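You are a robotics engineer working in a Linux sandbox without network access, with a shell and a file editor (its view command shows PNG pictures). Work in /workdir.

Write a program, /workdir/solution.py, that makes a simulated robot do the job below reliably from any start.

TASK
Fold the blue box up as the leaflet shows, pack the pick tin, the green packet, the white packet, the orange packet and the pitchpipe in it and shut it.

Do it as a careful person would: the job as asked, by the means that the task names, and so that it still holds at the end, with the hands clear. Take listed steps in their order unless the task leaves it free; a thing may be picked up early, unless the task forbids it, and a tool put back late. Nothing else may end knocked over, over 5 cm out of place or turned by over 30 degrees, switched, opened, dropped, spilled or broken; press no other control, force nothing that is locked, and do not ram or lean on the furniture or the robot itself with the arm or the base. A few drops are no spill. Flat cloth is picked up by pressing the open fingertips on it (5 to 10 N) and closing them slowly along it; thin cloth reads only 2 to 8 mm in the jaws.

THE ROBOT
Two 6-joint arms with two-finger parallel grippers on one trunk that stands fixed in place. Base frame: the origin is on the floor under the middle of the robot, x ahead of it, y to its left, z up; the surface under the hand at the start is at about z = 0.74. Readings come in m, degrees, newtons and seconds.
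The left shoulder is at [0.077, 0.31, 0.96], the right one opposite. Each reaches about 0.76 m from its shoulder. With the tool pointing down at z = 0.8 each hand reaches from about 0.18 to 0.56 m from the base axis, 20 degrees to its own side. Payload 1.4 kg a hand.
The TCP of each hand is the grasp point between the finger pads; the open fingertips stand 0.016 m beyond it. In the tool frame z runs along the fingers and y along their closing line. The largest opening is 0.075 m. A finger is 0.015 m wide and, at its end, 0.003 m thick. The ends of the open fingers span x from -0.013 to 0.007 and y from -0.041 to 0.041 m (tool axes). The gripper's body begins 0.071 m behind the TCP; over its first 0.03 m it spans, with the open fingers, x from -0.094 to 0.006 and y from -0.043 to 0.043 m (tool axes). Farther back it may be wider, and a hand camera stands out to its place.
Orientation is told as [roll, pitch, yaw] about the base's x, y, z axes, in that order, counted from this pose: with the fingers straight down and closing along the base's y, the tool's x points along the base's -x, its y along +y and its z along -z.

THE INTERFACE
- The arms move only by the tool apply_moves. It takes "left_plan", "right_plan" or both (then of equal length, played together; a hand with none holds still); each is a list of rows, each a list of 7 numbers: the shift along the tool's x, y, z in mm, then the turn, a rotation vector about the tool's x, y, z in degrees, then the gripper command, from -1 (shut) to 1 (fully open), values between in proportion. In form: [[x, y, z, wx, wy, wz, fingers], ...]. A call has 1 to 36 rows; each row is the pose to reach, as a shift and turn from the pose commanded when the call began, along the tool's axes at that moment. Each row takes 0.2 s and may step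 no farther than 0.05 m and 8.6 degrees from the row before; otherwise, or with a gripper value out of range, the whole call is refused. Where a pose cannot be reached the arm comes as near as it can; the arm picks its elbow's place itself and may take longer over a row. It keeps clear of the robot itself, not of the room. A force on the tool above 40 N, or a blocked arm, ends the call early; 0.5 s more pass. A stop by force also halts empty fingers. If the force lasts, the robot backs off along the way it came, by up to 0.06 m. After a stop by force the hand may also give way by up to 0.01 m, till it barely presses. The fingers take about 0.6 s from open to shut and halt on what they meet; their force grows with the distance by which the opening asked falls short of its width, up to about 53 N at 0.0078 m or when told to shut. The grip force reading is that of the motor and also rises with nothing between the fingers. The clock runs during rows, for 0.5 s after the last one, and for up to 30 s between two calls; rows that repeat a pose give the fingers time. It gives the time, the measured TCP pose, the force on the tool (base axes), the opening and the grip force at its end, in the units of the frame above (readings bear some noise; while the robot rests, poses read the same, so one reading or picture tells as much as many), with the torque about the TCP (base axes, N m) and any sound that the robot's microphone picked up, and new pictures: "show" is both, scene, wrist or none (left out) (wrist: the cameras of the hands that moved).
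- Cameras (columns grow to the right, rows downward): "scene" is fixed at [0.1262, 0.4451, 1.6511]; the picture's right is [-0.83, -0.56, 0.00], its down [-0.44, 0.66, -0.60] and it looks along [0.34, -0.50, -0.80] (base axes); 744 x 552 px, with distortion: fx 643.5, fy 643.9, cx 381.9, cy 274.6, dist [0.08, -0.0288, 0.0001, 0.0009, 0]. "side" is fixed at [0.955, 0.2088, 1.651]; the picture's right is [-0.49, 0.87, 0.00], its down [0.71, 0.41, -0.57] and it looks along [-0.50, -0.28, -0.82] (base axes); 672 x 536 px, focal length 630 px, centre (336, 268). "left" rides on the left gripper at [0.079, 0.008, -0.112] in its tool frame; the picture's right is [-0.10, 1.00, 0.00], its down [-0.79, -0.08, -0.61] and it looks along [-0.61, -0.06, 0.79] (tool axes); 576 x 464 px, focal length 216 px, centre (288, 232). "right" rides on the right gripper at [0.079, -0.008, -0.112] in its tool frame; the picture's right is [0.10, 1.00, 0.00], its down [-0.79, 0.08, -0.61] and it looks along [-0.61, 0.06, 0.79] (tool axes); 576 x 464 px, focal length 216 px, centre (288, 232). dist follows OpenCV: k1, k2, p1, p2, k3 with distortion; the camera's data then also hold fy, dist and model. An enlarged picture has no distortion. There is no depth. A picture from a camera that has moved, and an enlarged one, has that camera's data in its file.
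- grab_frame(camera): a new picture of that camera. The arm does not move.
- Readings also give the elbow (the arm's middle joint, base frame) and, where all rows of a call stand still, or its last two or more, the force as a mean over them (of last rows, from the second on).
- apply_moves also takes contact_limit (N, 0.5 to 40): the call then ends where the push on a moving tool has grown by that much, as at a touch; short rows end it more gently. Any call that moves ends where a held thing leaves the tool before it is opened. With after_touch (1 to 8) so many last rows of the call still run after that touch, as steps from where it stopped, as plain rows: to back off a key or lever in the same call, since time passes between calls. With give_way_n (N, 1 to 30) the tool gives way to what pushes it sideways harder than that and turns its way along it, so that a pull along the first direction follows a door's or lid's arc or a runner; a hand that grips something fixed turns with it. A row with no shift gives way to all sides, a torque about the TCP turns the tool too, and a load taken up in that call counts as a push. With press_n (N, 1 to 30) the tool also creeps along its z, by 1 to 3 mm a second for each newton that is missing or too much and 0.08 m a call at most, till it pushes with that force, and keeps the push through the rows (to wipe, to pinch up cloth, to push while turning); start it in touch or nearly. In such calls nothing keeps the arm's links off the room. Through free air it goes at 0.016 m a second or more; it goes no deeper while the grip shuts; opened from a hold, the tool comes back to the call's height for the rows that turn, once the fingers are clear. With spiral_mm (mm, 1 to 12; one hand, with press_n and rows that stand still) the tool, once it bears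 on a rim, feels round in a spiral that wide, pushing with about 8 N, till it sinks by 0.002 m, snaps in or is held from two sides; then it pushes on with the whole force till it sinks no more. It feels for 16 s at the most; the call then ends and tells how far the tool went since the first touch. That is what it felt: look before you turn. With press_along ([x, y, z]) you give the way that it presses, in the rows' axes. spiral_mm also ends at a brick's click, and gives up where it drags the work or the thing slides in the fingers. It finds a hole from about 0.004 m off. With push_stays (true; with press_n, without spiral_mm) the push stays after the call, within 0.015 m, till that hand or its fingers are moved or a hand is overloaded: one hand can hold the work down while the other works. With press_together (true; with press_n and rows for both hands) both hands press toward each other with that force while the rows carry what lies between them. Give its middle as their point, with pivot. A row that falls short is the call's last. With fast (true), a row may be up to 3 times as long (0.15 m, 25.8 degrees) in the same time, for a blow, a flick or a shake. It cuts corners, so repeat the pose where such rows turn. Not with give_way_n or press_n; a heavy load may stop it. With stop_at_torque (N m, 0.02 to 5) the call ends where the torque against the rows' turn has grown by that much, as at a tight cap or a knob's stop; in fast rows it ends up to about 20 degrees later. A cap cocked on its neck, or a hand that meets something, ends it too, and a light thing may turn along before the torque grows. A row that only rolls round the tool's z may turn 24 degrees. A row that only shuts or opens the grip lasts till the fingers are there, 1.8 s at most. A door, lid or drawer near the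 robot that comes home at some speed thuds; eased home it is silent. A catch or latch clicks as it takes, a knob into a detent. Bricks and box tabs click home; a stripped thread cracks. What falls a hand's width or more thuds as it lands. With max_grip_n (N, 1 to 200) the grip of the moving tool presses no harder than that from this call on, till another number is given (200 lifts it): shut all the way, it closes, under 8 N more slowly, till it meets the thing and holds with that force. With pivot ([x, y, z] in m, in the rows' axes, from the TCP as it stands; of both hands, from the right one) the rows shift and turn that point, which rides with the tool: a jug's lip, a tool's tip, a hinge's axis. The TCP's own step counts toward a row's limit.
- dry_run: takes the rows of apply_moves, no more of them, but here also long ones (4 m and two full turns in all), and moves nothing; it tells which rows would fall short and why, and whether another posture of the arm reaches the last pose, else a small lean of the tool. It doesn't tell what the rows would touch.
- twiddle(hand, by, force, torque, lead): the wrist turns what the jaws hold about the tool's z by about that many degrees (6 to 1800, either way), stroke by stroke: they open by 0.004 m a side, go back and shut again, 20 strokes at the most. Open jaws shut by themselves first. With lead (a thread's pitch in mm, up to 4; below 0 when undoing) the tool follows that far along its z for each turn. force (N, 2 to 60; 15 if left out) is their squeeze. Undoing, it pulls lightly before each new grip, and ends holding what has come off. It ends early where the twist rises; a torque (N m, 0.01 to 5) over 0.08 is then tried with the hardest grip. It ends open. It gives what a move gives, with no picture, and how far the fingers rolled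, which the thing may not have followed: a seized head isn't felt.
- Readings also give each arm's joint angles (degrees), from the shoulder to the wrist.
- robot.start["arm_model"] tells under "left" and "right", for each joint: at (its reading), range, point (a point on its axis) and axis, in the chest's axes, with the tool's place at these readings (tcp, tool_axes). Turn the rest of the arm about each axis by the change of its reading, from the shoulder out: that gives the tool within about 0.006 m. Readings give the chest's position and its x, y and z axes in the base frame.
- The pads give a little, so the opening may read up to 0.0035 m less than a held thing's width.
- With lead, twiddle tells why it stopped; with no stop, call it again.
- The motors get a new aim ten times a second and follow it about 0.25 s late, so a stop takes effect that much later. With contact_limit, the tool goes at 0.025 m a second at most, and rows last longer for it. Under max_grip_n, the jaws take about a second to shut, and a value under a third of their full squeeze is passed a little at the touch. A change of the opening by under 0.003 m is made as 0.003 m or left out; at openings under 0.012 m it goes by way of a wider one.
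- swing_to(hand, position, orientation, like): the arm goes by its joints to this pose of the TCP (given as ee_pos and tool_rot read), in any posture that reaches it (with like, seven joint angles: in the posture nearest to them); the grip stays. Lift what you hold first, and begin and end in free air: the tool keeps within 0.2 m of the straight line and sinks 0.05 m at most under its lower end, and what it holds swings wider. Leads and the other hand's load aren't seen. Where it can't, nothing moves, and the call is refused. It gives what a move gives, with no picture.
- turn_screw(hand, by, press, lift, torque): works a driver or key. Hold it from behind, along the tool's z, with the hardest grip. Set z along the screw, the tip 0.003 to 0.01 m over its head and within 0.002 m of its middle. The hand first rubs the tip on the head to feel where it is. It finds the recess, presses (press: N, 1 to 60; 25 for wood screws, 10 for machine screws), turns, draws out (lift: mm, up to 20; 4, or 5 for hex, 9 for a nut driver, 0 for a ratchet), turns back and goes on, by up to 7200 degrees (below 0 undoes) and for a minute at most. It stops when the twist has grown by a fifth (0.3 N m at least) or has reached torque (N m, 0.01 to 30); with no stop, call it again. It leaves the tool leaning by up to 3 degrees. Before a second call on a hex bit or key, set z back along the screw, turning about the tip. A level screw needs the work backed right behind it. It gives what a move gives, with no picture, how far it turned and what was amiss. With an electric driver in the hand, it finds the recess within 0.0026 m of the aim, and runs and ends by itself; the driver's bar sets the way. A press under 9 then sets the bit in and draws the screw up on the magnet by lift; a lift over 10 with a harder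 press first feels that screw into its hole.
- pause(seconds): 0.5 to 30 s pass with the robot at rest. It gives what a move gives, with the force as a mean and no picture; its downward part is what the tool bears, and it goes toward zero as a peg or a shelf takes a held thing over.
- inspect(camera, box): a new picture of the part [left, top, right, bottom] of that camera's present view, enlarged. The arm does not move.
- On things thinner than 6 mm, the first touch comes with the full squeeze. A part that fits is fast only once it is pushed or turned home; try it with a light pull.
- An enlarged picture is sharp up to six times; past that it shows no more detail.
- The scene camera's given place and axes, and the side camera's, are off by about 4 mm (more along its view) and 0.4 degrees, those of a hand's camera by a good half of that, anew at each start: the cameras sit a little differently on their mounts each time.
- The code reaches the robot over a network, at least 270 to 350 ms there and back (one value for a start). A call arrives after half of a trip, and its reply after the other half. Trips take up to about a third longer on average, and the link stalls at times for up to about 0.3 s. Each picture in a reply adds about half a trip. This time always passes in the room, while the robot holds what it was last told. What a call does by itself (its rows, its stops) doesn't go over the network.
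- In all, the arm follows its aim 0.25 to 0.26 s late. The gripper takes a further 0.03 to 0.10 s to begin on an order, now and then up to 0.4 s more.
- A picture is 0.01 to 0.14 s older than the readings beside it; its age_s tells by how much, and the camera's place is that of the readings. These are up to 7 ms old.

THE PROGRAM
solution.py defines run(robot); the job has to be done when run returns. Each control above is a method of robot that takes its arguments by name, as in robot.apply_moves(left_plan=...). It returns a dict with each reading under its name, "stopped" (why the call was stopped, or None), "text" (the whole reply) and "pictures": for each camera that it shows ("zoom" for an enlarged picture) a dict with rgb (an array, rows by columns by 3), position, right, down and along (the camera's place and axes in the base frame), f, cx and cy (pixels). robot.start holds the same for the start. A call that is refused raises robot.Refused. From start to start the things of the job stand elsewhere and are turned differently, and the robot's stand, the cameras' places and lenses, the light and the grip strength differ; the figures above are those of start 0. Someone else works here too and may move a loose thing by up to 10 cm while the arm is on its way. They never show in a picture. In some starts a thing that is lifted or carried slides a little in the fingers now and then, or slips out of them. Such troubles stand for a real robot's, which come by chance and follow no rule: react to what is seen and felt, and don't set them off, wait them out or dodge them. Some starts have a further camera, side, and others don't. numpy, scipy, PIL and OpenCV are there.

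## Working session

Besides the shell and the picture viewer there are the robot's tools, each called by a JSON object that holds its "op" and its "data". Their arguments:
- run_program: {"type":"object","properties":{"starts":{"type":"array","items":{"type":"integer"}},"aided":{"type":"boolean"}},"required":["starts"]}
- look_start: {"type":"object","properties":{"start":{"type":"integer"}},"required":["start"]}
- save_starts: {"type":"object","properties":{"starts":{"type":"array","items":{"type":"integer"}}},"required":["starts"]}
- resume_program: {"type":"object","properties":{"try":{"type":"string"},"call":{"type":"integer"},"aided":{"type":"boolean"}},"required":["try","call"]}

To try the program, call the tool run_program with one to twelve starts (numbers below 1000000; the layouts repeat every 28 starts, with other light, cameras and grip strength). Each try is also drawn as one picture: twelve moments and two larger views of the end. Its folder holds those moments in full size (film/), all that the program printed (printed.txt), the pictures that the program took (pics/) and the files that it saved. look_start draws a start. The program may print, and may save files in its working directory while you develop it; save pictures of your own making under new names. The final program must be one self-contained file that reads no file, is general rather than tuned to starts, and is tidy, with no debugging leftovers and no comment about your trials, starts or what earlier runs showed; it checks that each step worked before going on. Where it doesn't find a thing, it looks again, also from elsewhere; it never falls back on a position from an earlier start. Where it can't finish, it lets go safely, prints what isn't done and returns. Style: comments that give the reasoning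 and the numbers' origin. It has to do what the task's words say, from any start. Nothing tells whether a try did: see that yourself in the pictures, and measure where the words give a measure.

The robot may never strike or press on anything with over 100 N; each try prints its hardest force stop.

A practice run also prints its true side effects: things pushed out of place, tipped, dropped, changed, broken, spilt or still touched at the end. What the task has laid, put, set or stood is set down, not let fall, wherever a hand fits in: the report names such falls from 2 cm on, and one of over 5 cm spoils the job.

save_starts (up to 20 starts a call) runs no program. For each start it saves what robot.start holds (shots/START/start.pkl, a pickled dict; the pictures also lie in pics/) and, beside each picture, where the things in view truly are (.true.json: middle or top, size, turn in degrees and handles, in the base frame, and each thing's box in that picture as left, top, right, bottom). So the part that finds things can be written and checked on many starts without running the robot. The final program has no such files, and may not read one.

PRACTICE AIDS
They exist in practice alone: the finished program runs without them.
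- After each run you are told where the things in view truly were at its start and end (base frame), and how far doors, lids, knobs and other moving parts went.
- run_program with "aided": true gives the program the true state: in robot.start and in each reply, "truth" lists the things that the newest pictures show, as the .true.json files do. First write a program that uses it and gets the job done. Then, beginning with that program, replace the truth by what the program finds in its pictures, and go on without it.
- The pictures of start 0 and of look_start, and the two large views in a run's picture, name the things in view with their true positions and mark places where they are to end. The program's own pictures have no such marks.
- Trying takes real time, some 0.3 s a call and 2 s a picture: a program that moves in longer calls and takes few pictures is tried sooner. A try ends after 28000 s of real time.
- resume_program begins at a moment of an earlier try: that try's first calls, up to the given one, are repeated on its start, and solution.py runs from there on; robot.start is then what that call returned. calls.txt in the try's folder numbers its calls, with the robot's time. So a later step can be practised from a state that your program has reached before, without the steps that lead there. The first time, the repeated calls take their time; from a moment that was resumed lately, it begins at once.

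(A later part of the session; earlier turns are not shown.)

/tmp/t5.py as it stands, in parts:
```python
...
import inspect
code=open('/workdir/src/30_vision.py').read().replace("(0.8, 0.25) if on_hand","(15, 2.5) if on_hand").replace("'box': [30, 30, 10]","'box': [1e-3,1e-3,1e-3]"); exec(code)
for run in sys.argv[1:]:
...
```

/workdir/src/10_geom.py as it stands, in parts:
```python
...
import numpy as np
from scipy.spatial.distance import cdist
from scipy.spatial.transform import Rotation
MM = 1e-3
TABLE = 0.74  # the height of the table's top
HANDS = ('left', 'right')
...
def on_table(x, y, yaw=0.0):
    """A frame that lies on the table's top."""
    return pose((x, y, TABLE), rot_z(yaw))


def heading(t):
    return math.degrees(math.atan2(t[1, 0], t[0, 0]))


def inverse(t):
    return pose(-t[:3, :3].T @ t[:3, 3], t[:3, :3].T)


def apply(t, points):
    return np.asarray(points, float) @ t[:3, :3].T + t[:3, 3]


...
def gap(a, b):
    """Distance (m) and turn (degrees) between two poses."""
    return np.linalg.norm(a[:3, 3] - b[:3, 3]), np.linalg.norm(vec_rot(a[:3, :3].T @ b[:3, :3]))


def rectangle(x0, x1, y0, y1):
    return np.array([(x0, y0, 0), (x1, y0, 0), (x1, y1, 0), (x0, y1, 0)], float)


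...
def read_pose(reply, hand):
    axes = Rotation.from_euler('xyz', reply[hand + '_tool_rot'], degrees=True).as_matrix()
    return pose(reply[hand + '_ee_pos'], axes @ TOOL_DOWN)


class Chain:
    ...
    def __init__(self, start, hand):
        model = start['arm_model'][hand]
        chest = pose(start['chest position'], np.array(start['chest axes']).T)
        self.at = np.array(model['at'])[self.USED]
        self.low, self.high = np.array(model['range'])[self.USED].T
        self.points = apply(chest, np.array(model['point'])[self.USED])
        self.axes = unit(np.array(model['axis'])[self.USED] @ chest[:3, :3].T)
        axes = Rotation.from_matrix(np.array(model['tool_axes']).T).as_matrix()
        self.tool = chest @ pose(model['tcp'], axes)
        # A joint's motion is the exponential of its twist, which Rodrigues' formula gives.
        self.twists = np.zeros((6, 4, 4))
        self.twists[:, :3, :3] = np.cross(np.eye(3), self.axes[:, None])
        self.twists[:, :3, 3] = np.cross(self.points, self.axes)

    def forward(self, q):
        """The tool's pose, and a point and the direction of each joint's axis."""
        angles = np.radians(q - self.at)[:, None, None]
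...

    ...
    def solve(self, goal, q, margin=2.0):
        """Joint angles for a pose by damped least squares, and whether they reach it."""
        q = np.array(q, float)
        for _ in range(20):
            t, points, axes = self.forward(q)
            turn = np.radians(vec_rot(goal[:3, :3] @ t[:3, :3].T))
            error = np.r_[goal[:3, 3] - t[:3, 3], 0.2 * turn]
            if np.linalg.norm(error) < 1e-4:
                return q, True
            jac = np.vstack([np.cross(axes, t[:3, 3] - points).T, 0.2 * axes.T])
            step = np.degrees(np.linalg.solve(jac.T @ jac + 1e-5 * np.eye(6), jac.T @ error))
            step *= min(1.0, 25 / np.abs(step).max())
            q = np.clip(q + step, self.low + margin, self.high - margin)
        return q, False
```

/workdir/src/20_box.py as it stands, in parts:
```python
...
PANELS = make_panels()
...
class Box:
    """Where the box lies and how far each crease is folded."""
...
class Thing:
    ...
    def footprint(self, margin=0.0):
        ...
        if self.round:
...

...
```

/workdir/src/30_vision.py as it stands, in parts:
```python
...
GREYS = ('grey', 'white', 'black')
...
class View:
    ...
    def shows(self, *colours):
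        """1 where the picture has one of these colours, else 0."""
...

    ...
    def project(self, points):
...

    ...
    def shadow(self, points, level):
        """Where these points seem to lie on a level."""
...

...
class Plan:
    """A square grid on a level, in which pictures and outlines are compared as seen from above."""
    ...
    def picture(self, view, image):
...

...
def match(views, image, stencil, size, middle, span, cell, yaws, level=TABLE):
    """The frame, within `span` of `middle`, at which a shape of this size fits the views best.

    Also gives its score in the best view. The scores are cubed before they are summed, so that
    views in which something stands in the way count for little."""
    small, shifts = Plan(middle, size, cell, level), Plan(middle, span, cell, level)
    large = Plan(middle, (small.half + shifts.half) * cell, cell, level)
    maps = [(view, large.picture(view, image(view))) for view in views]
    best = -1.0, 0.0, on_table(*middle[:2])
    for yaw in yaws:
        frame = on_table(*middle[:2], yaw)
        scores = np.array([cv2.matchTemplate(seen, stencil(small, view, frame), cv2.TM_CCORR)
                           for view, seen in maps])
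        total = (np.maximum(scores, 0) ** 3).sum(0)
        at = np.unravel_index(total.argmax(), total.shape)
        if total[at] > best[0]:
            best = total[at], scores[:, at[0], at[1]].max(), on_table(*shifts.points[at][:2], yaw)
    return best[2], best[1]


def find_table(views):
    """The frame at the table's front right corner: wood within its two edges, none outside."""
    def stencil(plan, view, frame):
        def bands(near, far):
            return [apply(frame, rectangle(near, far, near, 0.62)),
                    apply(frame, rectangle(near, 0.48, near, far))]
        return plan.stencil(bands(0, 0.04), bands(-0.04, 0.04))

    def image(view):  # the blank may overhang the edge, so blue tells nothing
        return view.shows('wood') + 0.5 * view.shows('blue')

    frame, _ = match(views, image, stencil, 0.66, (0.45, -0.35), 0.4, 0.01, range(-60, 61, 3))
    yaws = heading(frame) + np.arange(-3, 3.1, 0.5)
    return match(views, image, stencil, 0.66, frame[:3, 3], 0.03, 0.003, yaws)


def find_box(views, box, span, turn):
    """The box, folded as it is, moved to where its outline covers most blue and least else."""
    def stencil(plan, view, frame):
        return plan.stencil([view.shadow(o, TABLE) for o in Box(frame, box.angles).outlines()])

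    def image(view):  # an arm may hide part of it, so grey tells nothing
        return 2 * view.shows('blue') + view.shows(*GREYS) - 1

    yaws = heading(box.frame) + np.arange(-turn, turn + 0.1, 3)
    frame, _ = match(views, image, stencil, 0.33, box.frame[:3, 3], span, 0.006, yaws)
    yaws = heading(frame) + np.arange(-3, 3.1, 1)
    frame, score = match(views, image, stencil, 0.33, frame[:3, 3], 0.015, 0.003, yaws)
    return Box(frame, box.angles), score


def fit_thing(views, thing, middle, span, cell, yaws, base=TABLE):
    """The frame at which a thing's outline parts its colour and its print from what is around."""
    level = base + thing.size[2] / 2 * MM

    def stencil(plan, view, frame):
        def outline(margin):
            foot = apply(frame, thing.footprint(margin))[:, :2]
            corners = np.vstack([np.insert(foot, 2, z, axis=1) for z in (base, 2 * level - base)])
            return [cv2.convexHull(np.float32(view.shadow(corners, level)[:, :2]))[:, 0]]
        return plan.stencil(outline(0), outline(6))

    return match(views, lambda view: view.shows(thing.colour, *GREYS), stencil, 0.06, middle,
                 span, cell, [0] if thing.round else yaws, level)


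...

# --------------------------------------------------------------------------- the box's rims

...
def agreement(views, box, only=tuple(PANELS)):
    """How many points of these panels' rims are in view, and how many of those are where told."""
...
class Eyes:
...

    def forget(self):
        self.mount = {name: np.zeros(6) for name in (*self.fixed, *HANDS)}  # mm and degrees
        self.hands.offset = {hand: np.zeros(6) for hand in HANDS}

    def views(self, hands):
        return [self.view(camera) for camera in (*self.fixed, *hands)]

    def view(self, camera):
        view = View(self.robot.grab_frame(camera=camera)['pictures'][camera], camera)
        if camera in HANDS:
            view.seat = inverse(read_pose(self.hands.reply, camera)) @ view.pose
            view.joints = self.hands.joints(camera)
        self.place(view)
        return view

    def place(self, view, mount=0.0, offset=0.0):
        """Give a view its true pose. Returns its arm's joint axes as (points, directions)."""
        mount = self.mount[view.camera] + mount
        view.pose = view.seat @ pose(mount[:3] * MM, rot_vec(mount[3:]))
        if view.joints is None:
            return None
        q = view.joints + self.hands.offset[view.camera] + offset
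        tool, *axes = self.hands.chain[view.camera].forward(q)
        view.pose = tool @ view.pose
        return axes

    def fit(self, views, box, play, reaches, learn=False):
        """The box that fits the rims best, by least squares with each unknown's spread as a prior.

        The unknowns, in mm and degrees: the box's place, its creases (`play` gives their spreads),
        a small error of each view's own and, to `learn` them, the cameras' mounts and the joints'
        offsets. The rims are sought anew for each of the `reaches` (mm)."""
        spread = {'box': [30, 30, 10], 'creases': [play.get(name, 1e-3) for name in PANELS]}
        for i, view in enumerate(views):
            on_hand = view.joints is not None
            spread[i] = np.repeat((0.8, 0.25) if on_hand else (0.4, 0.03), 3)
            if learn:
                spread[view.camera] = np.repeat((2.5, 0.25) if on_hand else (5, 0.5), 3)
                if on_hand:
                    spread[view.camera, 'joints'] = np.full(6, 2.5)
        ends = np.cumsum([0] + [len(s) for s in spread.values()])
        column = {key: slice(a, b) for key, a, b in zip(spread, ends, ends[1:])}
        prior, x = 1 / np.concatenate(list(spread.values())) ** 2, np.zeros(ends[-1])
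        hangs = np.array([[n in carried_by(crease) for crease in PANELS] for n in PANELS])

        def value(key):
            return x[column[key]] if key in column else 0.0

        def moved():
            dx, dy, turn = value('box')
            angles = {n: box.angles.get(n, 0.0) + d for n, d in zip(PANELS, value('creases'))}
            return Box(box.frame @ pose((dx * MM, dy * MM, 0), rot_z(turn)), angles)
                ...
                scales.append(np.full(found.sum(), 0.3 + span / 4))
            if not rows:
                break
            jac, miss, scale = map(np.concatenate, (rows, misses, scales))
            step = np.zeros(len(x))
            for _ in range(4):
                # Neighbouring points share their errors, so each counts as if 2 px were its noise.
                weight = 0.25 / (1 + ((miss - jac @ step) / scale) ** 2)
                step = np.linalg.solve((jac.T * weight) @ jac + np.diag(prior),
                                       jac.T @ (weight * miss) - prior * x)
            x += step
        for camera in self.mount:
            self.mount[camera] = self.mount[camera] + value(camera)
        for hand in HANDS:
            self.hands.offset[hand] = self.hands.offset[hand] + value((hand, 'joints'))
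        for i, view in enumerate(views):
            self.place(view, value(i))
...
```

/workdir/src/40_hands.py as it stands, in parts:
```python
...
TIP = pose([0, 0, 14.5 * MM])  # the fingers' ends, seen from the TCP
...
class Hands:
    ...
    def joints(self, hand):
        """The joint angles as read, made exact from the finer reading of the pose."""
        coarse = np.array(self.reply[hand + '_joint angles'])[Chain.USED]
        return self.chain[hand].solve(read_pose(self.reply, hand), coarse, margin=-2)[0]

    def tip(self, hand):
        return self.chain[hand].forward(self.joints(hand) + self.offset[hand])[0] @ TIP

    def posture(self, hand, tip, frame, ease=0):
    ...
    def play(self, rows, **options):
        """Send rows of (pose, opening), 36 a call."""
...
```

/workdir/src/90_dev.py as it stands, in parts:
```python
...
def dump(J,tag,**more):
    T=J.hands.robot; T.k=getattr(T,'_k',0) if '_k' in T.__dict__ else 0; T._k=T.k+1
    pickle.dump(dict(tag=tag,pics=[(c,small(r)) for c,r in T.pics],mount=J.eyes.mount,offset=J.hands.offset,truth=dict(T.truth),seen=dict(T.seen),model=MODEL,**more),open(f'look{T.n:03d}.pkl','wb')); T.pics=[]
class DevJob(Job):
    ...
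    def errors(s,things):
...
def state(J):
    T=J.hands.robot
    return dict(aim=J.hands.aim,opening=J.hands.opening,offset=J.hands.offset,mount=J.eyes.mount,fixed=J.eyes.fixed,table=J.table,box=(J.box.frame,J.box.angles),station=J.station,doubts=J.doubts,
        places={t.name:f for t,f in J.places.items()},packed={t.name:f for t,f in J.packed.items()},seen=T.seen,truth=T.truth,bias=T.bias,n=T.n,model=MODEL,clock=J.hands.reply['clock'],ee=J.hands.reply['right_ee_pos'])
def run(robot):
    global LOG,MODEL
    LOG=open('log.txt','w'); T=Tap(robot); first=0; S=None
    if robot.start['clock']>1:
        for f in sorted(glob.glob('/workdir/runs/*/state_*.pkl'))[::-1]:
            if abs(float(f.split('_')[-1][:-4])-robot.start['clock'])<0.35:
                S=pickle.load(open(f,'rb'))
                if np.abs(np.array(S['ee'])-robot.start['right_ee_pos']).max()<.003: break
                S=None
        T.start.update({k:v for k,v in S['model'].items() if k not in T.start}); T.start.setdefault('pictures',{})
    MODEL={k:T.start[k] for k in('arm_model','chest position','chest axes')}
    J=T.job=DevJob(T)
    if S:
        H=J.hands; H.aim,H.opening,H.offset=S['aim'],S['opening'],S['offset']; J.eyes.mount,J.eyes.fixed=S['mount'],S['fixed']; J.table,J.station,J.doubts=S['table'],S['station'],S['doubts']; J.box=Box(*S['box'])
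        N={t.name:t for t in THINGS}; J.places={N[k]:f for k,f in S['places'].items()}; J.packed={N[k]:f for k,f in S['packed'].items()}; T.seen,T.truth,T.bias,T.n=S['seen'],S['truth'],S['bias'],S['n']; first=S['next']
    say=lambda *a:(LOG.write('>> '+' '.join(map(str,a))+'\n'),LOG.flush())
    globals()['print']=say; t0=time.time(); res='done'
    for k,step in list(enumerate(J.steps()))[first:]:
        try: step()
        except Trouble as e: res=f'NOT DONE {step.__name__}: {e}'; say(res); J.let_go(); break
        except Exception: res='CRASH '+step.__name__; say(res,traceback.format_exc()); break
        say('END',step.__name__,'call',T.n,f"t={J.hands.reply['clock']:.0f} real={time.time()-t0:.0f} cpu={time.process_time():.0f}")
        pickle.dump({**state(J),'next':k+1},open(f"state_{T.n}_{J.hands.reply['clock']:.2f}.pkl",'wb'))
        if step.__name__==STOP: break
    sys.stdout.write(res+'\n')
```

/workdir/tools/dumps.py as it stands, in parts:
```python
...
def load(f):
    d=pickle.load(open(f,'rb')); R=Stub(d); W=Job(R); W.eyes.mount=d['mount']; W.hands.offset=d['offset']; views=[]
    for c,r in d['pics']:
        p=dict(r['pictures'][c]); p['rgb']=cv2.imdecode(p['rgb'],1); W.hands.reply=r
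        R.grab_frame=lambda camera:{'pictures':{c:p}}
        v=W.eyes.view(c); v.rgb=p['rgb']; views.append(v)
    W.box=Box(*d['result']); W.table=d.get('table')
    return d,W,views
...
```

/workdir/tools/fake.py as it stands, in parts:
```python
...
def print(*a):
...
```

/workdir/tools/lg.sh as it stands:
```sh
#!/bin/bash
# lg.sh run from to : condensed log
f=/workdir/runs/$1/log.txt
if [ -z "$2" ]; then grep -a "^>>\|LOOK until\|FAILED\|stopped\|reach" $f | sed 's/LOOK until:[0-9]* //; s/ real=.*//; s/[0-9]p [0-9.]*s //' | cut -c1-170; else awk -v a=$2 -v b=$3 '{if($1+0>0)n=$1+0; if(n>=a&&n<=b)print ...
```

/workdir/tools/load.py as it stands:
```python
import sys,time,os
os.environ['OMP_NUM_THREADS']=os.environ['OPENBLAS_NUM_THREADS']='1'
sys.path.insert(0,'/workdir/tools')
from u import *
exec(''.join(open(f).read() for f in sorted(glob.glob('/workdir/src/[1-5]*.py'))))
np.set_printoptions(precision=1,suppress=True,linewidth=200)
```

View /workdir/start0/pics/000_side.png

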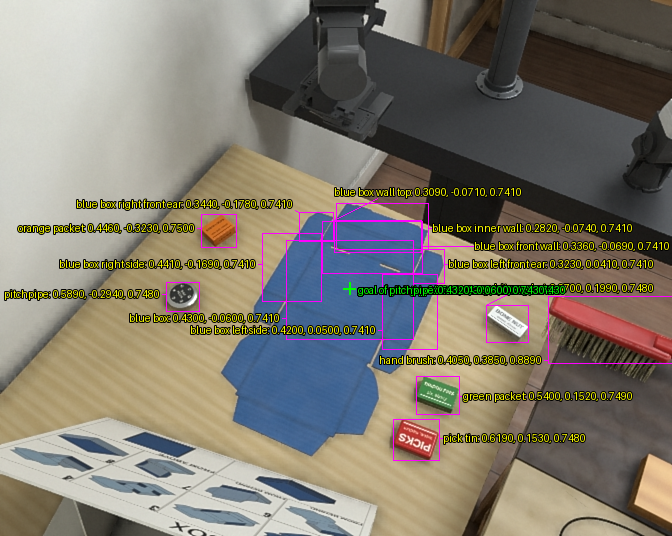

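```bash
cd /workdir && python3 - <<'E'
import re
p='src/30_vision.py'; s=open(p).read()
s=s.replace('''    def forget(self):
        self.mount = {name: np.zeros(6) for name in (*self.fixed, *HANDS)}  # mm and degrees
        self.hands.offset = {hand: np.zeros(6) for hand in HANDS}
''','''    def forget(self):
        """Start the errors (mm, degrees) anew, with the spreads that the robot's data sheet tells."""
        spreads = {name: (4, 4, 7, 0.5, 0.5, 0.5) for name in self.fixed}
        for hand in HANDS:
            spreads.update({hand: (2.5, 2.5, 4.5, 0.25, 0.25, 0.25), (hand, 'joints'): (2.5,) * 6})
        self.errors = {key: np.zeros(6) for key in spreads}
        self.covariance = np.diag(np.ravel(list(spreads.values())) ** 2)
        self.hands.offset = {hand: self.errors[hand, 'joints'] for hand in HANDS}

    def learn(self, change, covariance):
        for error, more in zip(self.errors.values(), change.reshape(-1, 6)):
            error += more
        # The arms sag differently in each posture, so their offsets never count as quite known.
        drift = [0.05 if isinstance(key, tuple) else 0 for key in self.errors]
        self.covariance = covariance + np.diag(np.repeat(drift, 6) ** 2)

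    def feel(self, hand, height):
        """Learn from fingers that rest at a known height. Pictures alone hardly tell a camera that
        sits too high on its hand from a hand that is too high."""
        tip, (_, points, axes) = self.hands.tip(hand)[:3, 3], self.hands.links(hand)
        rise = np.radians(np.cross(axes, tip - points)[:, 2]) / MM
        row = np.ravel([rise * (key == (hand, 'joints')) for key in self.errors])
        gain = self.covariance @ row / (row @ self.covariance @ row + 0.5)
        self.learn(gain * (height - tip[2]) / MM, self.covariance - np.outer(gain, row @ self.covariance))
''')
s=s.replace("mount = self.mount[view.camera] + mount","mount = self.errors[view.camera] + mount")
old=s[s.index("        spread = {'box': [30, 30, 10]"):s.index("        hangs = np.array")]
new='''        spread = {'box': [30, 30, 10], 'creases': [play.get(name, 1e-3) for name in PANELS]}
        for i, view in enumerate(views):
            spread[i] = np.repeat((0.4, 0.03) if view.joints is None else (0.8, 0.25), 3)
        prior = np.diag(np.concatenate(list(spread.values())) ** -2.0)
        own = len(prior)
        if learn:
            prior = block_diag(prior, np.linalg.inv(self.covariance))
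            spread.update(self.errors)
        ends = np.cumsum([0] + [len(s) for s in spread.values()])
        column = {key: slice(a, b) for key, a, b in zip(spread, ends, ends[1:])}
        x, information = np.zeros(len(prior)), prior
'''
s=s.replace(old,new)
old=s[s.index("                step = np.linalg.solve((jac.T * weight)"):s.index("        for i, view in enumerate(views):\n            self.place(view, value(i))")]
new='''                information = (jac.T * weight) @ jac + prior
                step = np.linalg.solve(information, jac.T @ (weight * miss) - prior @ x)
            x += step
        if learn:
            self.learn(x[own:], np.linalg.inv(information)[own:, own:])
'''
s=s.replace(old,new)
open(p,'w').write(s)
p='src/10_geom.py'; s=open(p).read()
s=s.replace("from scipy.spatial.distance","from scipy.linalg import block_diag\nfrom scipy.spatial.distance")
open(p,'w').write(s)
p='src/40_hands.py'; s=open(p).read()
s=s.replace('''    def tip(self, hand):
        return self.chain[hand].forward(self.joints(hand) + self.offset[hand])[0] @ TIP
''','''    def links(self, hand):
        return self.chain[hand].forward(self.joints(hand) + self.offset[hand])

    def tip(self, hand):
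        return self.links(hand)[0] @ TIP
''')
open(p,'w').write(s)
E
cat /tmp/t4.py; cat /tmp/t5.py | head -40; cat /tmp/t6.py | head -50; ls runs/063_start4 | head -100 | tr '\n' ' '
```

```text
exec(open('/workdir/tools/dumps.py').read())
run=sys.argv[1]
for f in sorted(glob.glob(f'runs/{run}/look*.pkl'))[::int(sys.argv[2])]:
    d,W,views=load(f)
    if 'doubts' not in d: continue
    o=''
    for v in views:
        if v.joints is None: continue
        h=v.camera; off0=dict(W.hands.offset); m0=dict(W.eyes.mount)
        tip=lambda: W.hands.chain[h].forward(v.joints+W.hands.offset[h])[0]@TIP
        W.eyes.place(v); a=tip(); rel=inverse(v.pose)@a; n0=agreement([v],W.box)
        if a[2,3]>.9: continue
        box=W.eyes.fit([v],W.box,{},(8,5,3,2)); b=W.box.frame@inverse(box.frame)@v.pose@rel
        box=W.eyes.fit([v],W.box,{},(8,5,3,2),learn=True); c=W.box.frame@inverse(box.frame)@v.pose@rel
        o+=f" {h[0]} at{apply(inverse(W.box.frame),a[:3,3])*1000} n{int(n0[1])}/{int(n0[0])} err{(c-a)[:3,3]*1000} {gap(a,c)[1]:.1f}"; W.hands.offset=off0; W.eyes.mount=m0
    if o: print(f[-7:-4],o.replace('. ',' '))
src=open('/workdir/tools/dumps.py').read()
exec(src)
import inspect
code=open('/workdir/src/30_vision.py').read().replace("(0.8, 0.25) if on_hand","(15, 2.5) if on_hand").replace("'box': [30, 30, 10]","'box': [1e-3,1e-3,1e-3]"); exec(code)
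for run in sys.argv[1:]:
  out=[]
  for f in sorted(glob.glob(f'runs/{run}/look*.pkl')):
    d,W,views=load(f)
    if 'doubts' not in d and d['tag']!='survey': continue
    t=d['truth']['blue box']
    if t.get('tilt',0)>0 or d['seen'].get('back',0)>2: continue
    box=Box(on_table(*t['centre'][:2],t['yaw']+90),{k:v for k,v in d['seen'].items()})
    if d['tag']=='survey': bias=inverse(box.frame)@W.box.frame
    box=Box(W.box.frame,{**W.box.angles})
    for v in views:
        if v.joints is None: continue
        W.eyes.fit([v],box,{},(14,10,7,5,3,2,2)); n=agreement([v],box)
        if n[1]>120 and n[1]>.8*n[0]: out.append((v.camera,v.joints,v.seat,v.pose.copy(),d['tag']=='survey',n))
  pickle.dump((out,W.hands.chain['left'].__dict__,W.hands.chain['right'].__dict__),open(f'/tmp/cal_{run}.pkl','wb')); print(run,len(out))
exec(open('/workdir/tools/load.py').read())
from scipy.optimize import least_squares
def grav(ch,q):
    t,p,a=ch.forward(q); M=[(p[2],0.9),(p[3],0.9),(apply(t,[-.02,0,-.15]),1.0)]  # masses
    return np.array([sum(np.cross(c-p[j],[0,0,-9.8*m])@a[j] for k,(c,m) in enumerate(M) if j<(2,3,6)[k]) for j in range(6)])
for run in sys.argv[1:]:
  out,L,R=pickle.load(open(f'/tmp/cal_{run}.pkl','rb'))
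  for h,dd in (('left',L),('right',R)):
    ch=Chain.__new__(Chain); ch.__dict__=dd; D=[o for o in out if o[0]==h]; G=[grav(ch,o[1]) for o in D]
    for name,use in (('none',[]),('j2',[1]),('j23',[1,2]),('j2345',[1,2,3,4])):
        def res(x):
            r=[]
            for o,g in zip(D,G):
                c=np.zeros(6); c[use]=x[12:]; seat=o[2]
                T=ch.forward(o[1]+x[:6]+c*g)[0]; P=T@seat@pose(x[6:9]*MM,rot_vec(x[9:12])); Tm=o[3]@inverse(inverse(T)@P)
                r+=[*((Tm@TIP-T@TIP)[:3,3]/MM),*(2*vec_rot(Tm[:3,:3]@T[:3,:3].T))]
            return np.r_[r,x[:6]/2.5,x[6:9]/2.5,x[9:12]/.25,x[12:]/3]
        s=least_squares(res,np.zeros(12+len(use)),loss='soft_l1'); r=s.fun[:6*len(D)].reshape(-1,6)
        print(run[-7:],h[0],len(D),name,'rms',np.sqrt((r**2).mean(0)),'max',np.abs(r[:,:3]).max().round(1),'off',s.x[:6],'m',s.x[6:9],'c',np.round(s.x[12:]*100).astype(int))
calls.txt film film.png log.txt look023.pkl look028.pkl look039.pkl look043.pkl look052.pkl look056.pkl look066.pkl look071.pkl look080.pkl look084.pkl look094.pkl look099.pkl look108.pkl look113.pkl look123.pkl look128.pkl look138.pkl look143.pkl look153.pkl look158.pkl look168.pkl look172.pkl look182.pkl look186.pkl look196.pkl look201.pkl look222.pkl look226.pkl look232.pkl look237.pkl look255.pkl look259.pkl look268.pkl look273.pkl look284.pkl look292.pkl look300.pkl look304.pkl look313.pkl look318.pkl look329.pkl look333.pkl look341.pkl look345.pkl look353.pkl look357.pkl look365.pkl look369.pkl look378.pkl look384.pkl look388.pkl look398.pkl look403.pkl look410.pkl look414.pkl look420.pkl look425.pkl look434.pkl look438.pkl look448.pkl look453.pkl look462.pkl look466.pkl look472.pkl look476.pkl look486.pkl look489.pkl look493.pkl look503.pkl look506.pkl look510.pkl look520.pkl look523.pkl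 look527.pkl look537.pkl look540.pkl look544.pkl look559.pkl look563.pkl look567.pkl look570.pkl look574.pkl look584.pkl look587.pkl look591.pkl look601.pkl look604.pkl look610.pkl look616.pkl look622.pkl look628.pkl look634.pkl look640.pkl look646.pkl look652.pkl look658.pkl 
```

```bash
cd /workdir && python3 - <<'E'
p='tools/dumps.py'; s=open(p).read()
s=s.replace("W.eyes.mount=d['mount']; W.hands.offset=d['offset']; views=[]","views=[]\n    for k in W.eyes.errors: W.eyes.errors[k]+=d['offset'][k[0]] if isinstance(k,tuple) else d['mount'][k]\n    if 'cov' in d: W.eyes.covariance=d['cov']")
open(p,'w').write(s)
p='src/90_dev.py'; s=open(p).read()
s=s.replace("mount=J.eyes.mount,offset=J.hands.offset,truth","mount=J.eyes.errors,cov=J.eyes.covariance,offset=J.hands.offset,truth")
s=s.replace("offset=J.hands.offset,mount=J.eyes.mount,fixed","errors=J.eyes.errors,cov=J.eyes.covariance,fixed")
s=s.replace("H.aim,H.opening,H.offset=S['aim'],S['opening'],S['offset']; J.eyes.mount,J.eyes.fixed=S['mount'],S['fixed'];","H.aim,H.opening=S['aim'],S['opening']; J.eyes.errors,J.eyes.covariance,J.eyes.fixed=S['errors'],S['cov'],S['fixed']; H.offset={h:J.eyes.errors[h,'joints'] for h in HANDS};")
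open(p,'w').write(s)
E
cat > tools/relearn.py <<'E'
exec(open('/workdir/tools/dumps.py').read())
run=sys.argv[1]; fs=sorted(glob.glob(f'/workdir/runs/{run}/look*.pkl'))
d,W,views=load(fs[0]); E=W.eyes; E.forget()
box=E.fit(views,W.box,{},(25,18,12,8,5,3,2),learn=True)
def terr(d,box):
    t=d['truth']['blue box']; e=inverse(box.frame)@on_table(*t['centre'][:2],t['yaw']+90); return f'e({e[0,3]*1000:.1f},{e[1,3]*1000:.1f}){heading(e):.1f}'
print('survey',terr(d,box),{k:v[:3] for k,v in E.errors.items() if k in HANDS})
for f in fs[1:int(sys.argv[2])]:
    d,V,views=load(f)
    if 'doubts' not in d: continue
    tip=lambda v:(W.hands.chain[v.camera].forward(v.joints+W.hands.offset[v.camera])[0]@TIP)
    play={n:4 for n in PANELS if abs(V.box.angles.get(n,0))>3}
    b0=E.fit(views,V.box,play,(10,5,3,2)); hv=[v for v in views if v.joints is not None]; a=[inverse(b0.frame)@tip(v) for v in hv]; n0=agreement(views,b0)
    b1=E.fit(views,b0,play,(5,3,2),learn=True); n1=agreement(views,b1)
    print(f[-7:-4],d['tag'][:9],terr(d,b1),f'{n0[1]}>{n1[1]}/{n1[0]}',' '.join(f"{v.camera[0]}{(inverse(b1.frame)@tip(v)-t)[:3,3]*1000}{gap(inverse(b1.frame)@tip(v),t)[1]:.1f} m{E.errors[v.camera][:3]}" for v,t in zip(hv,a)))
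E
python3 tools/relearn.py 063_start2 22 | cut -c1-190
```

```text
survey e(2.1,-1.9)0.0 {'left': array([-2.7,  1.3, -0.2]), 'right': array([-0.9,  2.3, -4.7])}
070 reach_for e(2.5,-2.3)-0.1 959>960/990 l[-0.5 -1.1  0.8]0.1 m[-2.3  1.5  0.7] r[ 0.4  0.3 -0.2]0.0 m[-0.3  2.3 -4.8]
081 settle:13 e(1.9,-3.5)-0.5 1051>1048/1084 l[-0.4  0.  -0.3]0.1 m[-2.4  1.5  0.7] r[-0.2 -0.3 -0.4]0.1 m[-0.1  2.3 -4.6]
086 reach_for e(2.0,-3.7)-0.6 936>937/966 l[ 0.  -0.5  0.1]0.1 m[-2.3  1.8  0.7] r[ 0.   0.3 -0.3]0.0 m[ 0.1  2.2 -4.7]
097 settle:13 e(1.4,-3.8)-0.8 955>956/987 l[ 0.1  0.1 -0. ]0.0 m[-2.2  1.8  0.7] r[-0.1 -0.3 -0.2]0.1 m[ 0.1  2.2 -4.6]
102 reach_for e(1.3,-4.0)-0.8 915>916/945 l[-0.  -0.4  0.2]0.1 m[-2.2  1.9  0.7] r[ 0.   0.2 -0. ]0.0 m[ 0.2  2.1 -4.7]
113 settle:13 e(1.2,-3.7)-0.1 960>960/994 l[-0.   0.2 -0.1]0.0 m[-2.2  2.   0.7] r[-0.1 -0.1 -0.2]0.0 m[ 0.2  2.1 -4.6]
117 prise:135 e(-0.3,-5.6)-0.2 732>735/742 r[-1.4 -0.5 -2.2]0.2 m[-0.   2.3 -4.4]
125 until:102 e(-1.0,-5.4)-0.2 751>753/757 r[-0.5 -0.3 -1.3]0.2 m[-0.1  2.3 -4.4]
129 prise:135 e(-1.2,-5.8)-0.2 751>751/758 r[-0.1 -0.8 -0.8]0.2 m[-0.1  2.3 -4.3]
139 until:102 e(-0.7,-6.2)-0.9 748>750/755 r[-0.  -0.3 -0.6]0.1 m[-0.2  2.4 -4.3]
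143 prise:135 e(-1.1,-6.6)-0.9 746>748/755 r[-0.2 -0.4 -0.3]0.1 m[-0.2  2.3 -4.2]
153 until:102 e(-0.9,-6.5)-1.0 781>781/791 r[-0.  -0.3 -0.3]0.1 m[-0.2  2.2 -4.1]
157 prise:135 e(-1.4,-6.7)-1.0 743>744/752 r[-0.4 -0.1 -0.3]0.1 m[-0.2  2.1 -4. ]
165 until:102 e(-0.8,-6.4)-0.6 762>763/772 r[-0.1  0.2 -0.3]0.0 m[-0.2  2.1 -4.1]
171 until:102 e(-1.0,-6.5)-0.6 807>805/815 r[-0.3  0.2  0.1]0.0 m[-0.2  2.1 -4. ]
```

```bash
cd /workdir && grep -a "LOCATE" runs/063_start4/log.txt | cut -c1-120; cat > /tmp/v1.py <<'E'
exec(open('/workdir/tools/dumps.py').read())
ims=[]
for n in sys.argv[2:]:
    d,W,views=load(f'runs/{sys.argv[1]}/look{n}.pkl'); row=[]
    c=apply(W.box.frame,[0,0,0.01])
    for v in views[:3]:
        im=v.rgb[:,:,::-1]; x,y=v.project(c); r=70 if v.joints is None else 150
        M=np.float32([[160/r,0,160-x*160/r],[0,160/r,160-y*160/r]]); row.append(cv2.warpAffine(np.ascontiguousarray(im),M,(320,320),flags=cv2.INTER_CUBIC))
    ims.append(np.hstack(row+[np.zeros((320,320,3),np.uint8)]*(3-len(row))))
cv2.imwrite('v/a.png',np.vstack(ims))
E
python3 /tmp/v1.py 063_start4 486 520 601
```

```text
466 LOCATE carry:1151 3p green:(1,2)0 moved 2
476 LOCATE carry:1151 3p white:(-0,1)0 moved 2
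486 LOCATE carry:1170 3p white:(-0,5)-1 moved 5
493 LOCATE carry:1151 3p orang:(1,-0)-4 moved 3
503 LOCATE carry:1170 3p orang:(-12,-2)-87 moved 8
510 LOCATE carry:1151 3p pitch:(2,-0)0 moved 2
520 LOCATE carry:1170 3p pitch:(0,-2)0 moved 5
527 LOCATE carry:1151 3p pick :(-2,1)1 moved 3
537 LOCATE carry:1170 3p pick :(2,-3)1 moved 6
544 LOCATE carry:1151 3p pick :(-2,1)1 moved 6
559 LOCATE carry:1170 7p pick :(-45,-238)9 moved 243
567 LOCATE carry:1151 3p pick :(-39,-306)9 moved 68
574 LOCATE carry:1151 3p green:(-1,-0)0 moved 3
584 LOCATE carry:1170 3p green:(1,3)1 moved 2
591 LOCATE carry:1151 3p green:(1,3)1 moved 0
601 LOCATE carry:1170 3p green:(-7,2)3 moved 9
```

View /workdir/v/a.png

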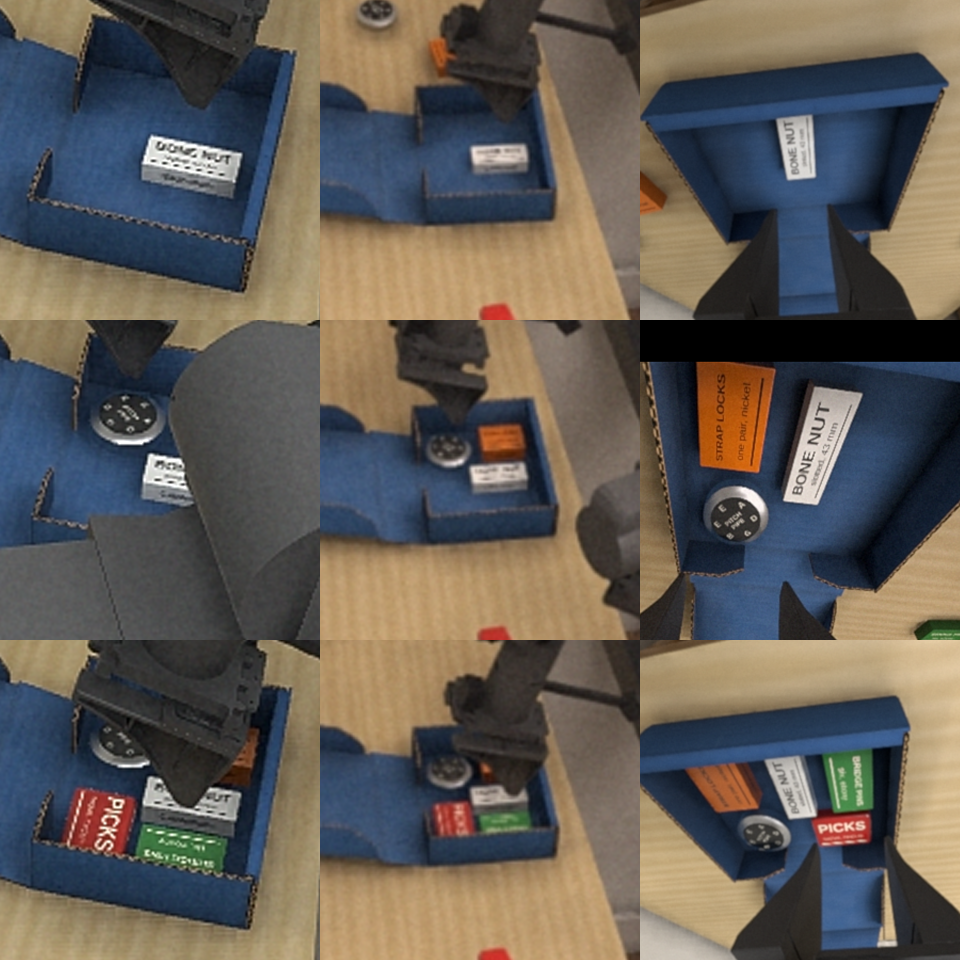

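```bash
cd /workdir && python3 - <<'E'
def sub(p,pairs):
    s=open(p).read()
    for a,b in pairs:
        if isinstance(a,tuple):
            i=s.index(a[0]); j=s.index(a[1],i); s=s[:i]+b+s[j:]
        else:
            assert s.count(a)==1,(p,a,s.count(a)); s=s.replace(a,b)
    open(p,'w').write(s)
open('tools/sub.py','w').write('''def sub(p,pairs):
    p='/workdir/src/'+p; s=open(p).read()
    for a,b in pairs:
        if isinstance(a,tuple):
            i=s.index(a[0]); j=s.index(a[1],i) if a[1] else len(s); s=s[:i]+b+s[j:]
        else:
            assert s.count(a)==1,(p,a,s.count(a)); s=s.replace(a,b)
    open(p,'w').write(s)
''')
sub('src/10_geom.py',[("        self.points = apply(chest","        self.low[2] = 20  # with its elbow straighter than this, an arm no longer gives way to a touch\n        self.points = apply(chest"),
 ("q = np.clip(q + step, self.low + margin, self.high - margin)","q = np.clip(q + step, self.low + margin, self.high - margin)")])
sub('src/40_hands.py',[("self.chain[hand].solve(read_pose(self.reply, hand), coarse, margin=-2)[0]","self.chain[hand].solve(read_pose(self.reply, hand), coarse, margin=-20)[0]")])
sub('src/30_vision.py',[("drift = [0.05 if","drift = [0.1 if"),
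 (("    def feel(self, hand, height):","        row = np.ravel"),'''    def feel(self, hand, height):
        """Learn from shut fingers that rest at a known height. Pictures alone hardly tell a camera
        that sits too high on its hand from a hand that is too high."""
        tool, points, axes = self.hands.links(hand)
        tip = min(apply(tool @ TIP, rectangle(-6, 6, -2.5, 2.5) * MM), key=lambda corner: corner[2])
        rise = np.radians(np.cross(axes, tip - points)[:, 2]) / MM
'''),
 ("return best[2], best[1]","return best[2], best[1]"),
 ("best = total[at], scores[:, at[0], at[1]].max(), on_table(*shifts.points[at][:2], yaw)","best = total[at], scores[:, at[0], at[1]], on_table(*shifts.points[at][:2], yaw)"),
 ("Also gives its score in the best view.","Also gives its score in each view."),
 ("    frame, score = match(views, image, stencil, 0.33, frame[:3, 3], 0.015, 0.003, yaws)\n    return Box(frame, box.angles), score","    return Box(match(views, image, stencil, 0.33, frame[:3, 3], 0.015, 0.003, yaws)[0], box.angles)"),
 ("return match(views, image, stencil, 0.66, frame[:3, 3], 0.03, 0.003, yaws)","return match(views, image, stencil, 0.66, frame[:3, 3], 0.03, 0.003, yaws)[0]"),
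 (("def fit_thing(","# --------------------------------------------------------------------------- the box's rims"),'''def fit_thing(views, thing, middle, span, yaws):
    """The frame, at the height of `middle`, at which a thing's outline parts its colour and its
    print from what is around; and its score in each view."""
    base, level = middle[2], middle[2] + thing.size[2] / 2 * MM

    def stencil(plan, view, frame):
        def outline(margin):
            foot = apply(frame, thing.footprint(margin))[:, :2]
            corners = np.vstack([np.insert(foot, 2, z, axis=1) for z in (base, 2 * level - base)])
            return [cv2.convexHull(np.float32(view.shadow(corners, level)[:, :2]))[:, 0]]
        return plan.stencil(outline(0), outline(6))

    frame, scores = match(views, lambda view: view.shows(thing.colour, *GREYS), stencil, 0.06, middle,
                          span, 0.002, [0] if thing.round else yaws, level)
    frame[2, 3] = base
    return frame, scores


def find_thing(views, thing, middle, span, ground, close):
    """A thing's frame, or None. `ground` tells the height at which it would lie at some points (nan
    where it can't). With `close`, only what a hand's camera shows counts as found."""
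    plan = Plan(middle, span, 0.004, TABLE + 0.012)
    spot = Plan(middle, 0.055, 0.004)
    ring = np.linalg.norm(spot.points[..., :2] - spot.middle, axis=-1)
    core, around = ring < 0.015, (ring > 0.038) & (ring < 0.052)
    weights = np.float32(core / core.sum() - around / around.sum())
    scores = np.array([cv2.filter2D(plan.picture(view, view.shows(thing.colour)), -1, weights)
                       for view in views])
    heights = ground(plan.points)
    total = (np.maximum(scores - 0.15, 0) ** 2).sum(0) * np.isfinite(heights)
    found = []
    for _ in range(3):
        at = np.unravel_index(total.argmax(), total.shape)
        if total[at] < 0.05:
            break
        best = [views[i] for i in np.argsort(-scores[:, at[0], at[1]])[:4]]
        frame, fits = fit_thing(best, thing, [*plan.points[at][:2], heights[at]], 0.02, range(0, 180, 6))
        score = max(fit * (view.joints is not None or not close) for view, fit in zip(best, fits))
        if score > 0.55:  # a thing in full view scores 0.8 to 0.95, a corner of an arm under 0.5
            found.append((score ** 3 * total[at], frame))
        total[np.linalg.norm(plan.points - plan.points[at], axis=-1) < 0.04] = 0
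    return max(found, key=lambda pair: pair[0])[1] if found else None


'''),
])
E
grep -n "find_table\|find_box\|fit_thing\|find_thing" src/*.py tools/*.py | cut -c1-150; sed -n '/^1[89][0-9] \|^2[0-3][0-9] /p' runs/063_start10/log.txt | grep -a "roll_\|LOOK" | cut -c1-200 | head -40
```

```text
src/30_vision.py:140:def find_table(views):
src/30_vision.py:156:def find_box(views, box, span, turn):
src/30_vision.py:170:def fit_thing(views, thing, middle, span, yaws):
src/30_vision.py:188:def find_thing(views, thing, middle, span, ground, close):
src/30_vision.py:206:        frame, fits = fit_thing(best, thing, [*plan.points[at][:2], heights[at]], 0.02, range(0, 180, 6))
src/50_place.py:119:            self.table, _ = find_table(views)
src/50_place.py:120:            self.box, _ = find_box(views, Box(on_table(0.45, 0), {}), 0.35, 180)
src/50_place.py:129:        self.table, _ = find_table(views)
src/50_place.py:145:                box = self.eyes.track(views, find_box(views, self.box, 0.15, 45)[0], self.doubts)
src/50_place.py:157:        frame = find_thing(views, thing, middle, span, self.on_top)
184 LOOK until:1021 4p 1.2s 992/810 e(0,-0)0.9 front:43(44) top:80(40) inner:3(47) ls:80(78) rs:77(79)
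185 roll_front:1469 l(4,100,64)w34F(4,-3,0) r(-190,-46,73)w0F(3,1,0) box(0,-0,2)1/0 
189 LOOK roll_front:1469 4p 0.3s 956/817 e(-0,0)0.8 top:76(40) inner:9(47)
190 roll_front:1471 l(4,91,13)w34F(0,1,2) box(-0,0,2)1/0 
191 roll_front:1472 l(4,85,2)w2F(3,-1,19) r(-191,-45,73)w0F(2,0,0) box(-0,1,1)-0/0 ls:89 lfe:86 
192 roll_inner_wall:1515 r(-191,-46,2)w0F(-4,2,19) box(-0,1,1)-0/0 
193 roll_inner_wall:1516 r(-151,-46,28)w0F(0,1,-2) box(-0,1,1)-0/0 
194 roll_inner_wall:1517 l(4,85,2)w2F(0,-1,19) r(-70,-47,63)w20F(-5,-1,1) box(-0,1,1)-0/0 inner:58 top:49 front:54 
195 roll_inner_wall:1519 l(4,85,2)w2F(0,-1,19) r(-89,-48,14)w30F(-5,0,3) box(-1,1,1)-0/0 rfe:78 top:38 inner:38 lfe:87 rs:75 
196 roll_inner_wall:1523 l(4,85,1)w2F(1,0,18) r(-87,-49,9)w24F(-7,2,20) box(-1,1,1)-0/0 rfe:80 front:62 top:31 rs:70 
197 roll_inner_wall:1526 r(-88,-49,8)w24F(-4,2,21) box(-0,1,1)-0/0 
198 roll_inner_wall:1526 r(-87,-49,9)w24F(-5,2,19) box(-0,1,1)-0/0 
199 roll_inner_wall:1526 r(-87,-49,9)w24F(-1,2,18) box(-0,1,1)-0/0 
200 roll_inner_wall:1526 l(4,85,1)w2F(1,0,18) r(-87,-49,9)w24F(-1,3,14) box(-0,1,1)-0/0 front:60 
201 roll_inner_wall:1530 l(4,85,1)w2F(0,-1,18) r(-88,-49,9)w24F(-1,3,18) box(-0,1,1)-0/0 rfe:78 
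202 roll_inner_wall:1531 l(4,85,2)w2F(1,0,19) r(-74,-55,72)w40F(1,1,-1) box(-0,1,1)-0/0 inner:42 top:36 front:44 
203 roll_front:1480 l(4,86,2)w2F(0,0,17) r(-75,-46,53)w13F(-2,-5,6) box(-10,2,2)-5/0 rfe:102 inner:61 rs:79 top:55 front:47 
204 roll_front:1481 l(4,86,1)w2F(2,-1,18) r(-81,-47,45)w13F(1,-5,28) box(-10,2,1)-5/0 inner:63 rs:85 top:60 front:42 
205 roll_front:1482 l(4,87,2)w2F(1,2,19) r(-72,-43,67)w11F(3,-1,-2) box(-10,3,7)-5/4 ls:92 rfe:91 inner:60 rs:79 top:52 front:50 
206 roll_front:1480 l(4,90,2)w2F(3,0,18) r(-79,-39,50)w11F(-1,-13,13) box(-11,6,1)-6/0 ls:89 rfe:95 inner:68 lfe:93 rs:89 top:58 front:40 
207 roll_front:1481 l(4,90,2)w2F(1,1,19) r(-85,-41,43)w11F(1,-10,35) box(-11,7,1)-5/0 rfe:98 inner:72 lfe:97 top:54 
208 roll_front:1482 l(4,91,2)w2F(0,2,18) r(-77,-36,63)w9F(4,-8,0) box(-11,7,6)-6/3 ls:92 rfe:94 inner:67 lfe:92 rs:85 front:44 
209 roll_front:1483 l(5,89,68)w30F(5,-4,-2) r(-74,-15,69)w6F(0,-1,0) box(0,19,9)-14/5 rfe:92 ls:82 lfe:90 inner:64 rs:82 
218 LOOK until:1021 8p 5.1s 955/811 e(-1,0)0.8 front:37(41) top:91(40) inner:97(47) ls:79(78) lfe:83(90) rs:78(79)
222 LOOK reach_for_box:1230 3p 0.2s 743/664 e(-0,-0)0.8 top:92(40) inner:96(47)
228 LOOK settle:1300 3p 0.2s 788/657 e(-0,-0)0.1 top:87(40) inner:95(47) lfe:81(90)
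229 roll_front:1469 l(5,102,68)w34F(1,-1,2) r(-189,-46,75)w0F(0,0,2) box(-0,-0,2)0/0 
233 LOOK roll_front:1469 4p 0.3s 1032/786 e(0,-0)0.1 top:89(40) inner:96(47) lfe:83(90)
234 roll_front:1471 l(5,92,12)w34F(0,1,2) box(0,-0,2)0/0 
235 roll_front:1472 l(4,86,2)w2F(-2,2,19) r(-190,-46,75)w0F(1,0,1) box(-0,2,1)0/0 ls:89 
236 roll_inner_wall:1515 r(-192,-46,0)w0F(1,-1,2) box(-0,2,1)0/0 
237 roll_inner_wall:1516 r(-151,-46,29)w0F(-1,0,-1) box(-1,2,1)0/0 
238 roll_inner_wall:1517 l(4,86,2)w2F(-2,0,19) r(-69,-48,64)w20F(-4,-2,1) box(-1,2,1)0/0 inner:57 top:49 front:54 
239 roll_inner_wall:1519 l(4,86,1)w2F(1,1,18) r(-96,-49,19)w31F(-6,0,18) box(-0,2,1)0/0 rfe:70 top:56 front:41 inner:41 rs:75 
```

```bash
cd /workdir && tools/lg.sh 063_start10 160 184 200; echo; tools/lg.sh 063_start4 197 222 200
```

```text
160 prise:1361 r(-151,-49,10)w51F(1,4,21) box(-1,-0,2)-0/0 inner:12 top:9 
161 prise:1361 r(-147,-49,17)w50F(-1,1,12) box(-1,-0,2)-0/0 inner:25 top:12 rfe:101 lfe:98 
162 prise:1365 r(-149,-47,29)w72F(3,2,-2) box(2,1,2)-0/0 inner:8 top:0 lfe:90 ls:72 
163 prise:1367 r(-143,-47,78)w72F(1,1,-2) box(2,1,2)-0/0 rfe:90 
166 LOOK until:1021 3p 0.3s 683/660 e(1,1)-0.2 inner:8(8)
167 roll_front:1469 l(6,109,69)w35F(0,1,1) r(-186,-45,79)w0F(0,0,2) box(1,1,2)-0/0 
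171 LOOK roll_front:1469 4p 0.3s 1051/968 e(0,0)-0.1
172 roll_front:1471 l(4,90,15)w35F(-4,4,1) box(0,0,2)-0/0 
173 roll_front:1472 l(5,84,2)w2F(-2,1,14) r(-186,-46,78)w0F(1,1,1) box(0,-1,1)-0/0 ls:88 
174 roll_inner_wall:1515 r(-185,-45,4)w0F(-1,1,2) box(0,-1,1)-0/0 
175 roll_inner_wall:1516 l(6,84,2)w2F(0,1,14) r(-163,-51,28)w0F(-6,0,-2) box(5,-1,1)3/0 inner:18 top:8 front:5 
176 roll_inner_wall:1517 l(6,84,2)w2F(0,1,14) r(-65,-47,71)w20F(-5,-1,4) box(5,0,1)3/0 inner:30 top:56 front:63 
177 roll_inner_wall:1519 l(7,82,4)w2F(0,0,2) r(-57,-47,45)w39F(-2,3,19) box(6,-1,1)3/0 rfe:119 inner:72 top:42 front:79 rs:92 stopped in row 13 (right hand): the force on the tool passed its limit at 
>> Could not lock the front wall (stopped in row 13 (right hand): the force on the tool passed its limit at 44 N (the readings are from after the stop); the commanded pose is now the measured one); lo
178 let_go:1007 l(7,88,4)w18F(0,3,4) r(-56,-47,45)w39F(-2,3,18) box(6,-1,1)3/0 ls:85 
179 let_go:1007 l(7,88,4)w18F(-2,2,4) r(-60,-47,44)w55F(-3,3,16) box(6,-1,1)3/0 rfe:122 top:44 inner:67 front:84 lfe:92 
180 rise:917 l(7,88,110)w18F(-3,3,-1) r(-63,-49,109)w55F(-1,0,-2) box(15,-2,2)5/0 inner:47 rfe:90 top:40 ls:78 front:44 lfe:84 rs:79 
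184 LOOK until:1021 4p 1.2s 992/810 e(0,-0)0.9 front:43(44) top:80(40) inner:3(47) ls:80(78) rs:77(79)

197 roll_front:1469 l(6,105,71)w34F(0,0,2) r(-185,-44,78)w0F(1,0,0) box(-0,1,2)0/0 
201 LOOK roll_front:1469 4p 0.3s 994/859 e(-0,0)0.4
202 roll_front:1471 l(5,90,14)w34F(-4,3,2) box(-0,0,2)0/0 
203 roll_front:1472 l(5,85,1)w2F(-3,3,14) r(-186,-45,78)w0F(0,0,1) box(-0,-2,1)-1/0 ls:89 
204 roll_inner_wall:1515 r(-186,-44,2)w0F(0,1,2) box(-0,-2,1)-1/0 
205 roll_inner_wall:1516 l(5,85,1)w2F(-2,2,14) r(-159,-49,29)w0F(-5,0,0) box(3,-2,1)1/0 inner:22 top:8 front:6 
206 roll_inner_wall:1517 l(5,85,1)w2F(-1,2,15) r(-67,-47,70)w20F(-5,-1,3) box(4,-2,1)1/0 rfe:92 front:90 
207 roll_inner_wall:1519 l(5,85,1)w2F(0,-1,14) r(-58,-45,22)w30F(0,-1,5) box(2,-1,1)0/0 rfe:89 inner:55 top:89 front:88 rs:89 
208 roll_inner_wall:1523 l(5,85,1)w2F(0,0,14) r(-58,-44,10)w24F(0,0,5) box(2,-1,1)0/0 inner:64 top:95 
209 roll_inner_wall:1526 l(5,85,1)w2F(1,0,15) r(-58,-44,10)w23F(1,0,6) box(2,-1,1)0/0 inner:67 top:93 
210 roll_inner_wall:1526 l(5,85,1)w2F(1,0,15) r(-59,-45,11)w19F(-4,-1,4) box(2,-1,1)0/0 inner:83 front:89 top:82 
211 roll_inner_wall:1526 l(5,85,1)w2F(1,0,15) r(-62,-45,11)w14F(1,1,3) box(2,-1,1)0/0 inner:101 top:72 
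212 roll_inner_wall:1526 l(6,84,3)w2F(-2,1,3) r(-63,-45,11)w8F(1,0,0) box(2,-1,1)0/0 inner:108 stopped in row 3 (right hand): the held thing left the tool; the commanded pose is now the measured 
213 roll_inner_wall:1530 r(-65,-44,11)w8F(5,2,3) box(2,-1,2)0/0 
214 roll_inner_wall:1531 l(6,84,3)w2F(-1,0,3) r(-70,-55,78)w40F(1,0,-2) box(2,-2,1)0/0 top:74 inner:105 
215 roll_front:1480 r(-65,-45,58)w0F(-1,-1,2) box(2,-2,1)0/0 
216 roll_front:1481 l(6,84,3)w2F(0,0,3) r(-70,-51,47)w0F(0,0,16) box(2,-1,2)0/0 top:80 inner:98 heard: click, click
217 roll_front:1482 r(-66,-45,73)w0F(1,0,-2) box(2,-1,1)0/0 
218 roll_front:1483 l(5,88,69)w29F(3,-2,-2) box(2,-7,1)1/0 
222 LOOK until:1021 4p 1.2s 909/841 e(-0,-0)-0.1 front:88(89) top:76(80) inner:15(98) ls:90(89) rs:89(89)
```

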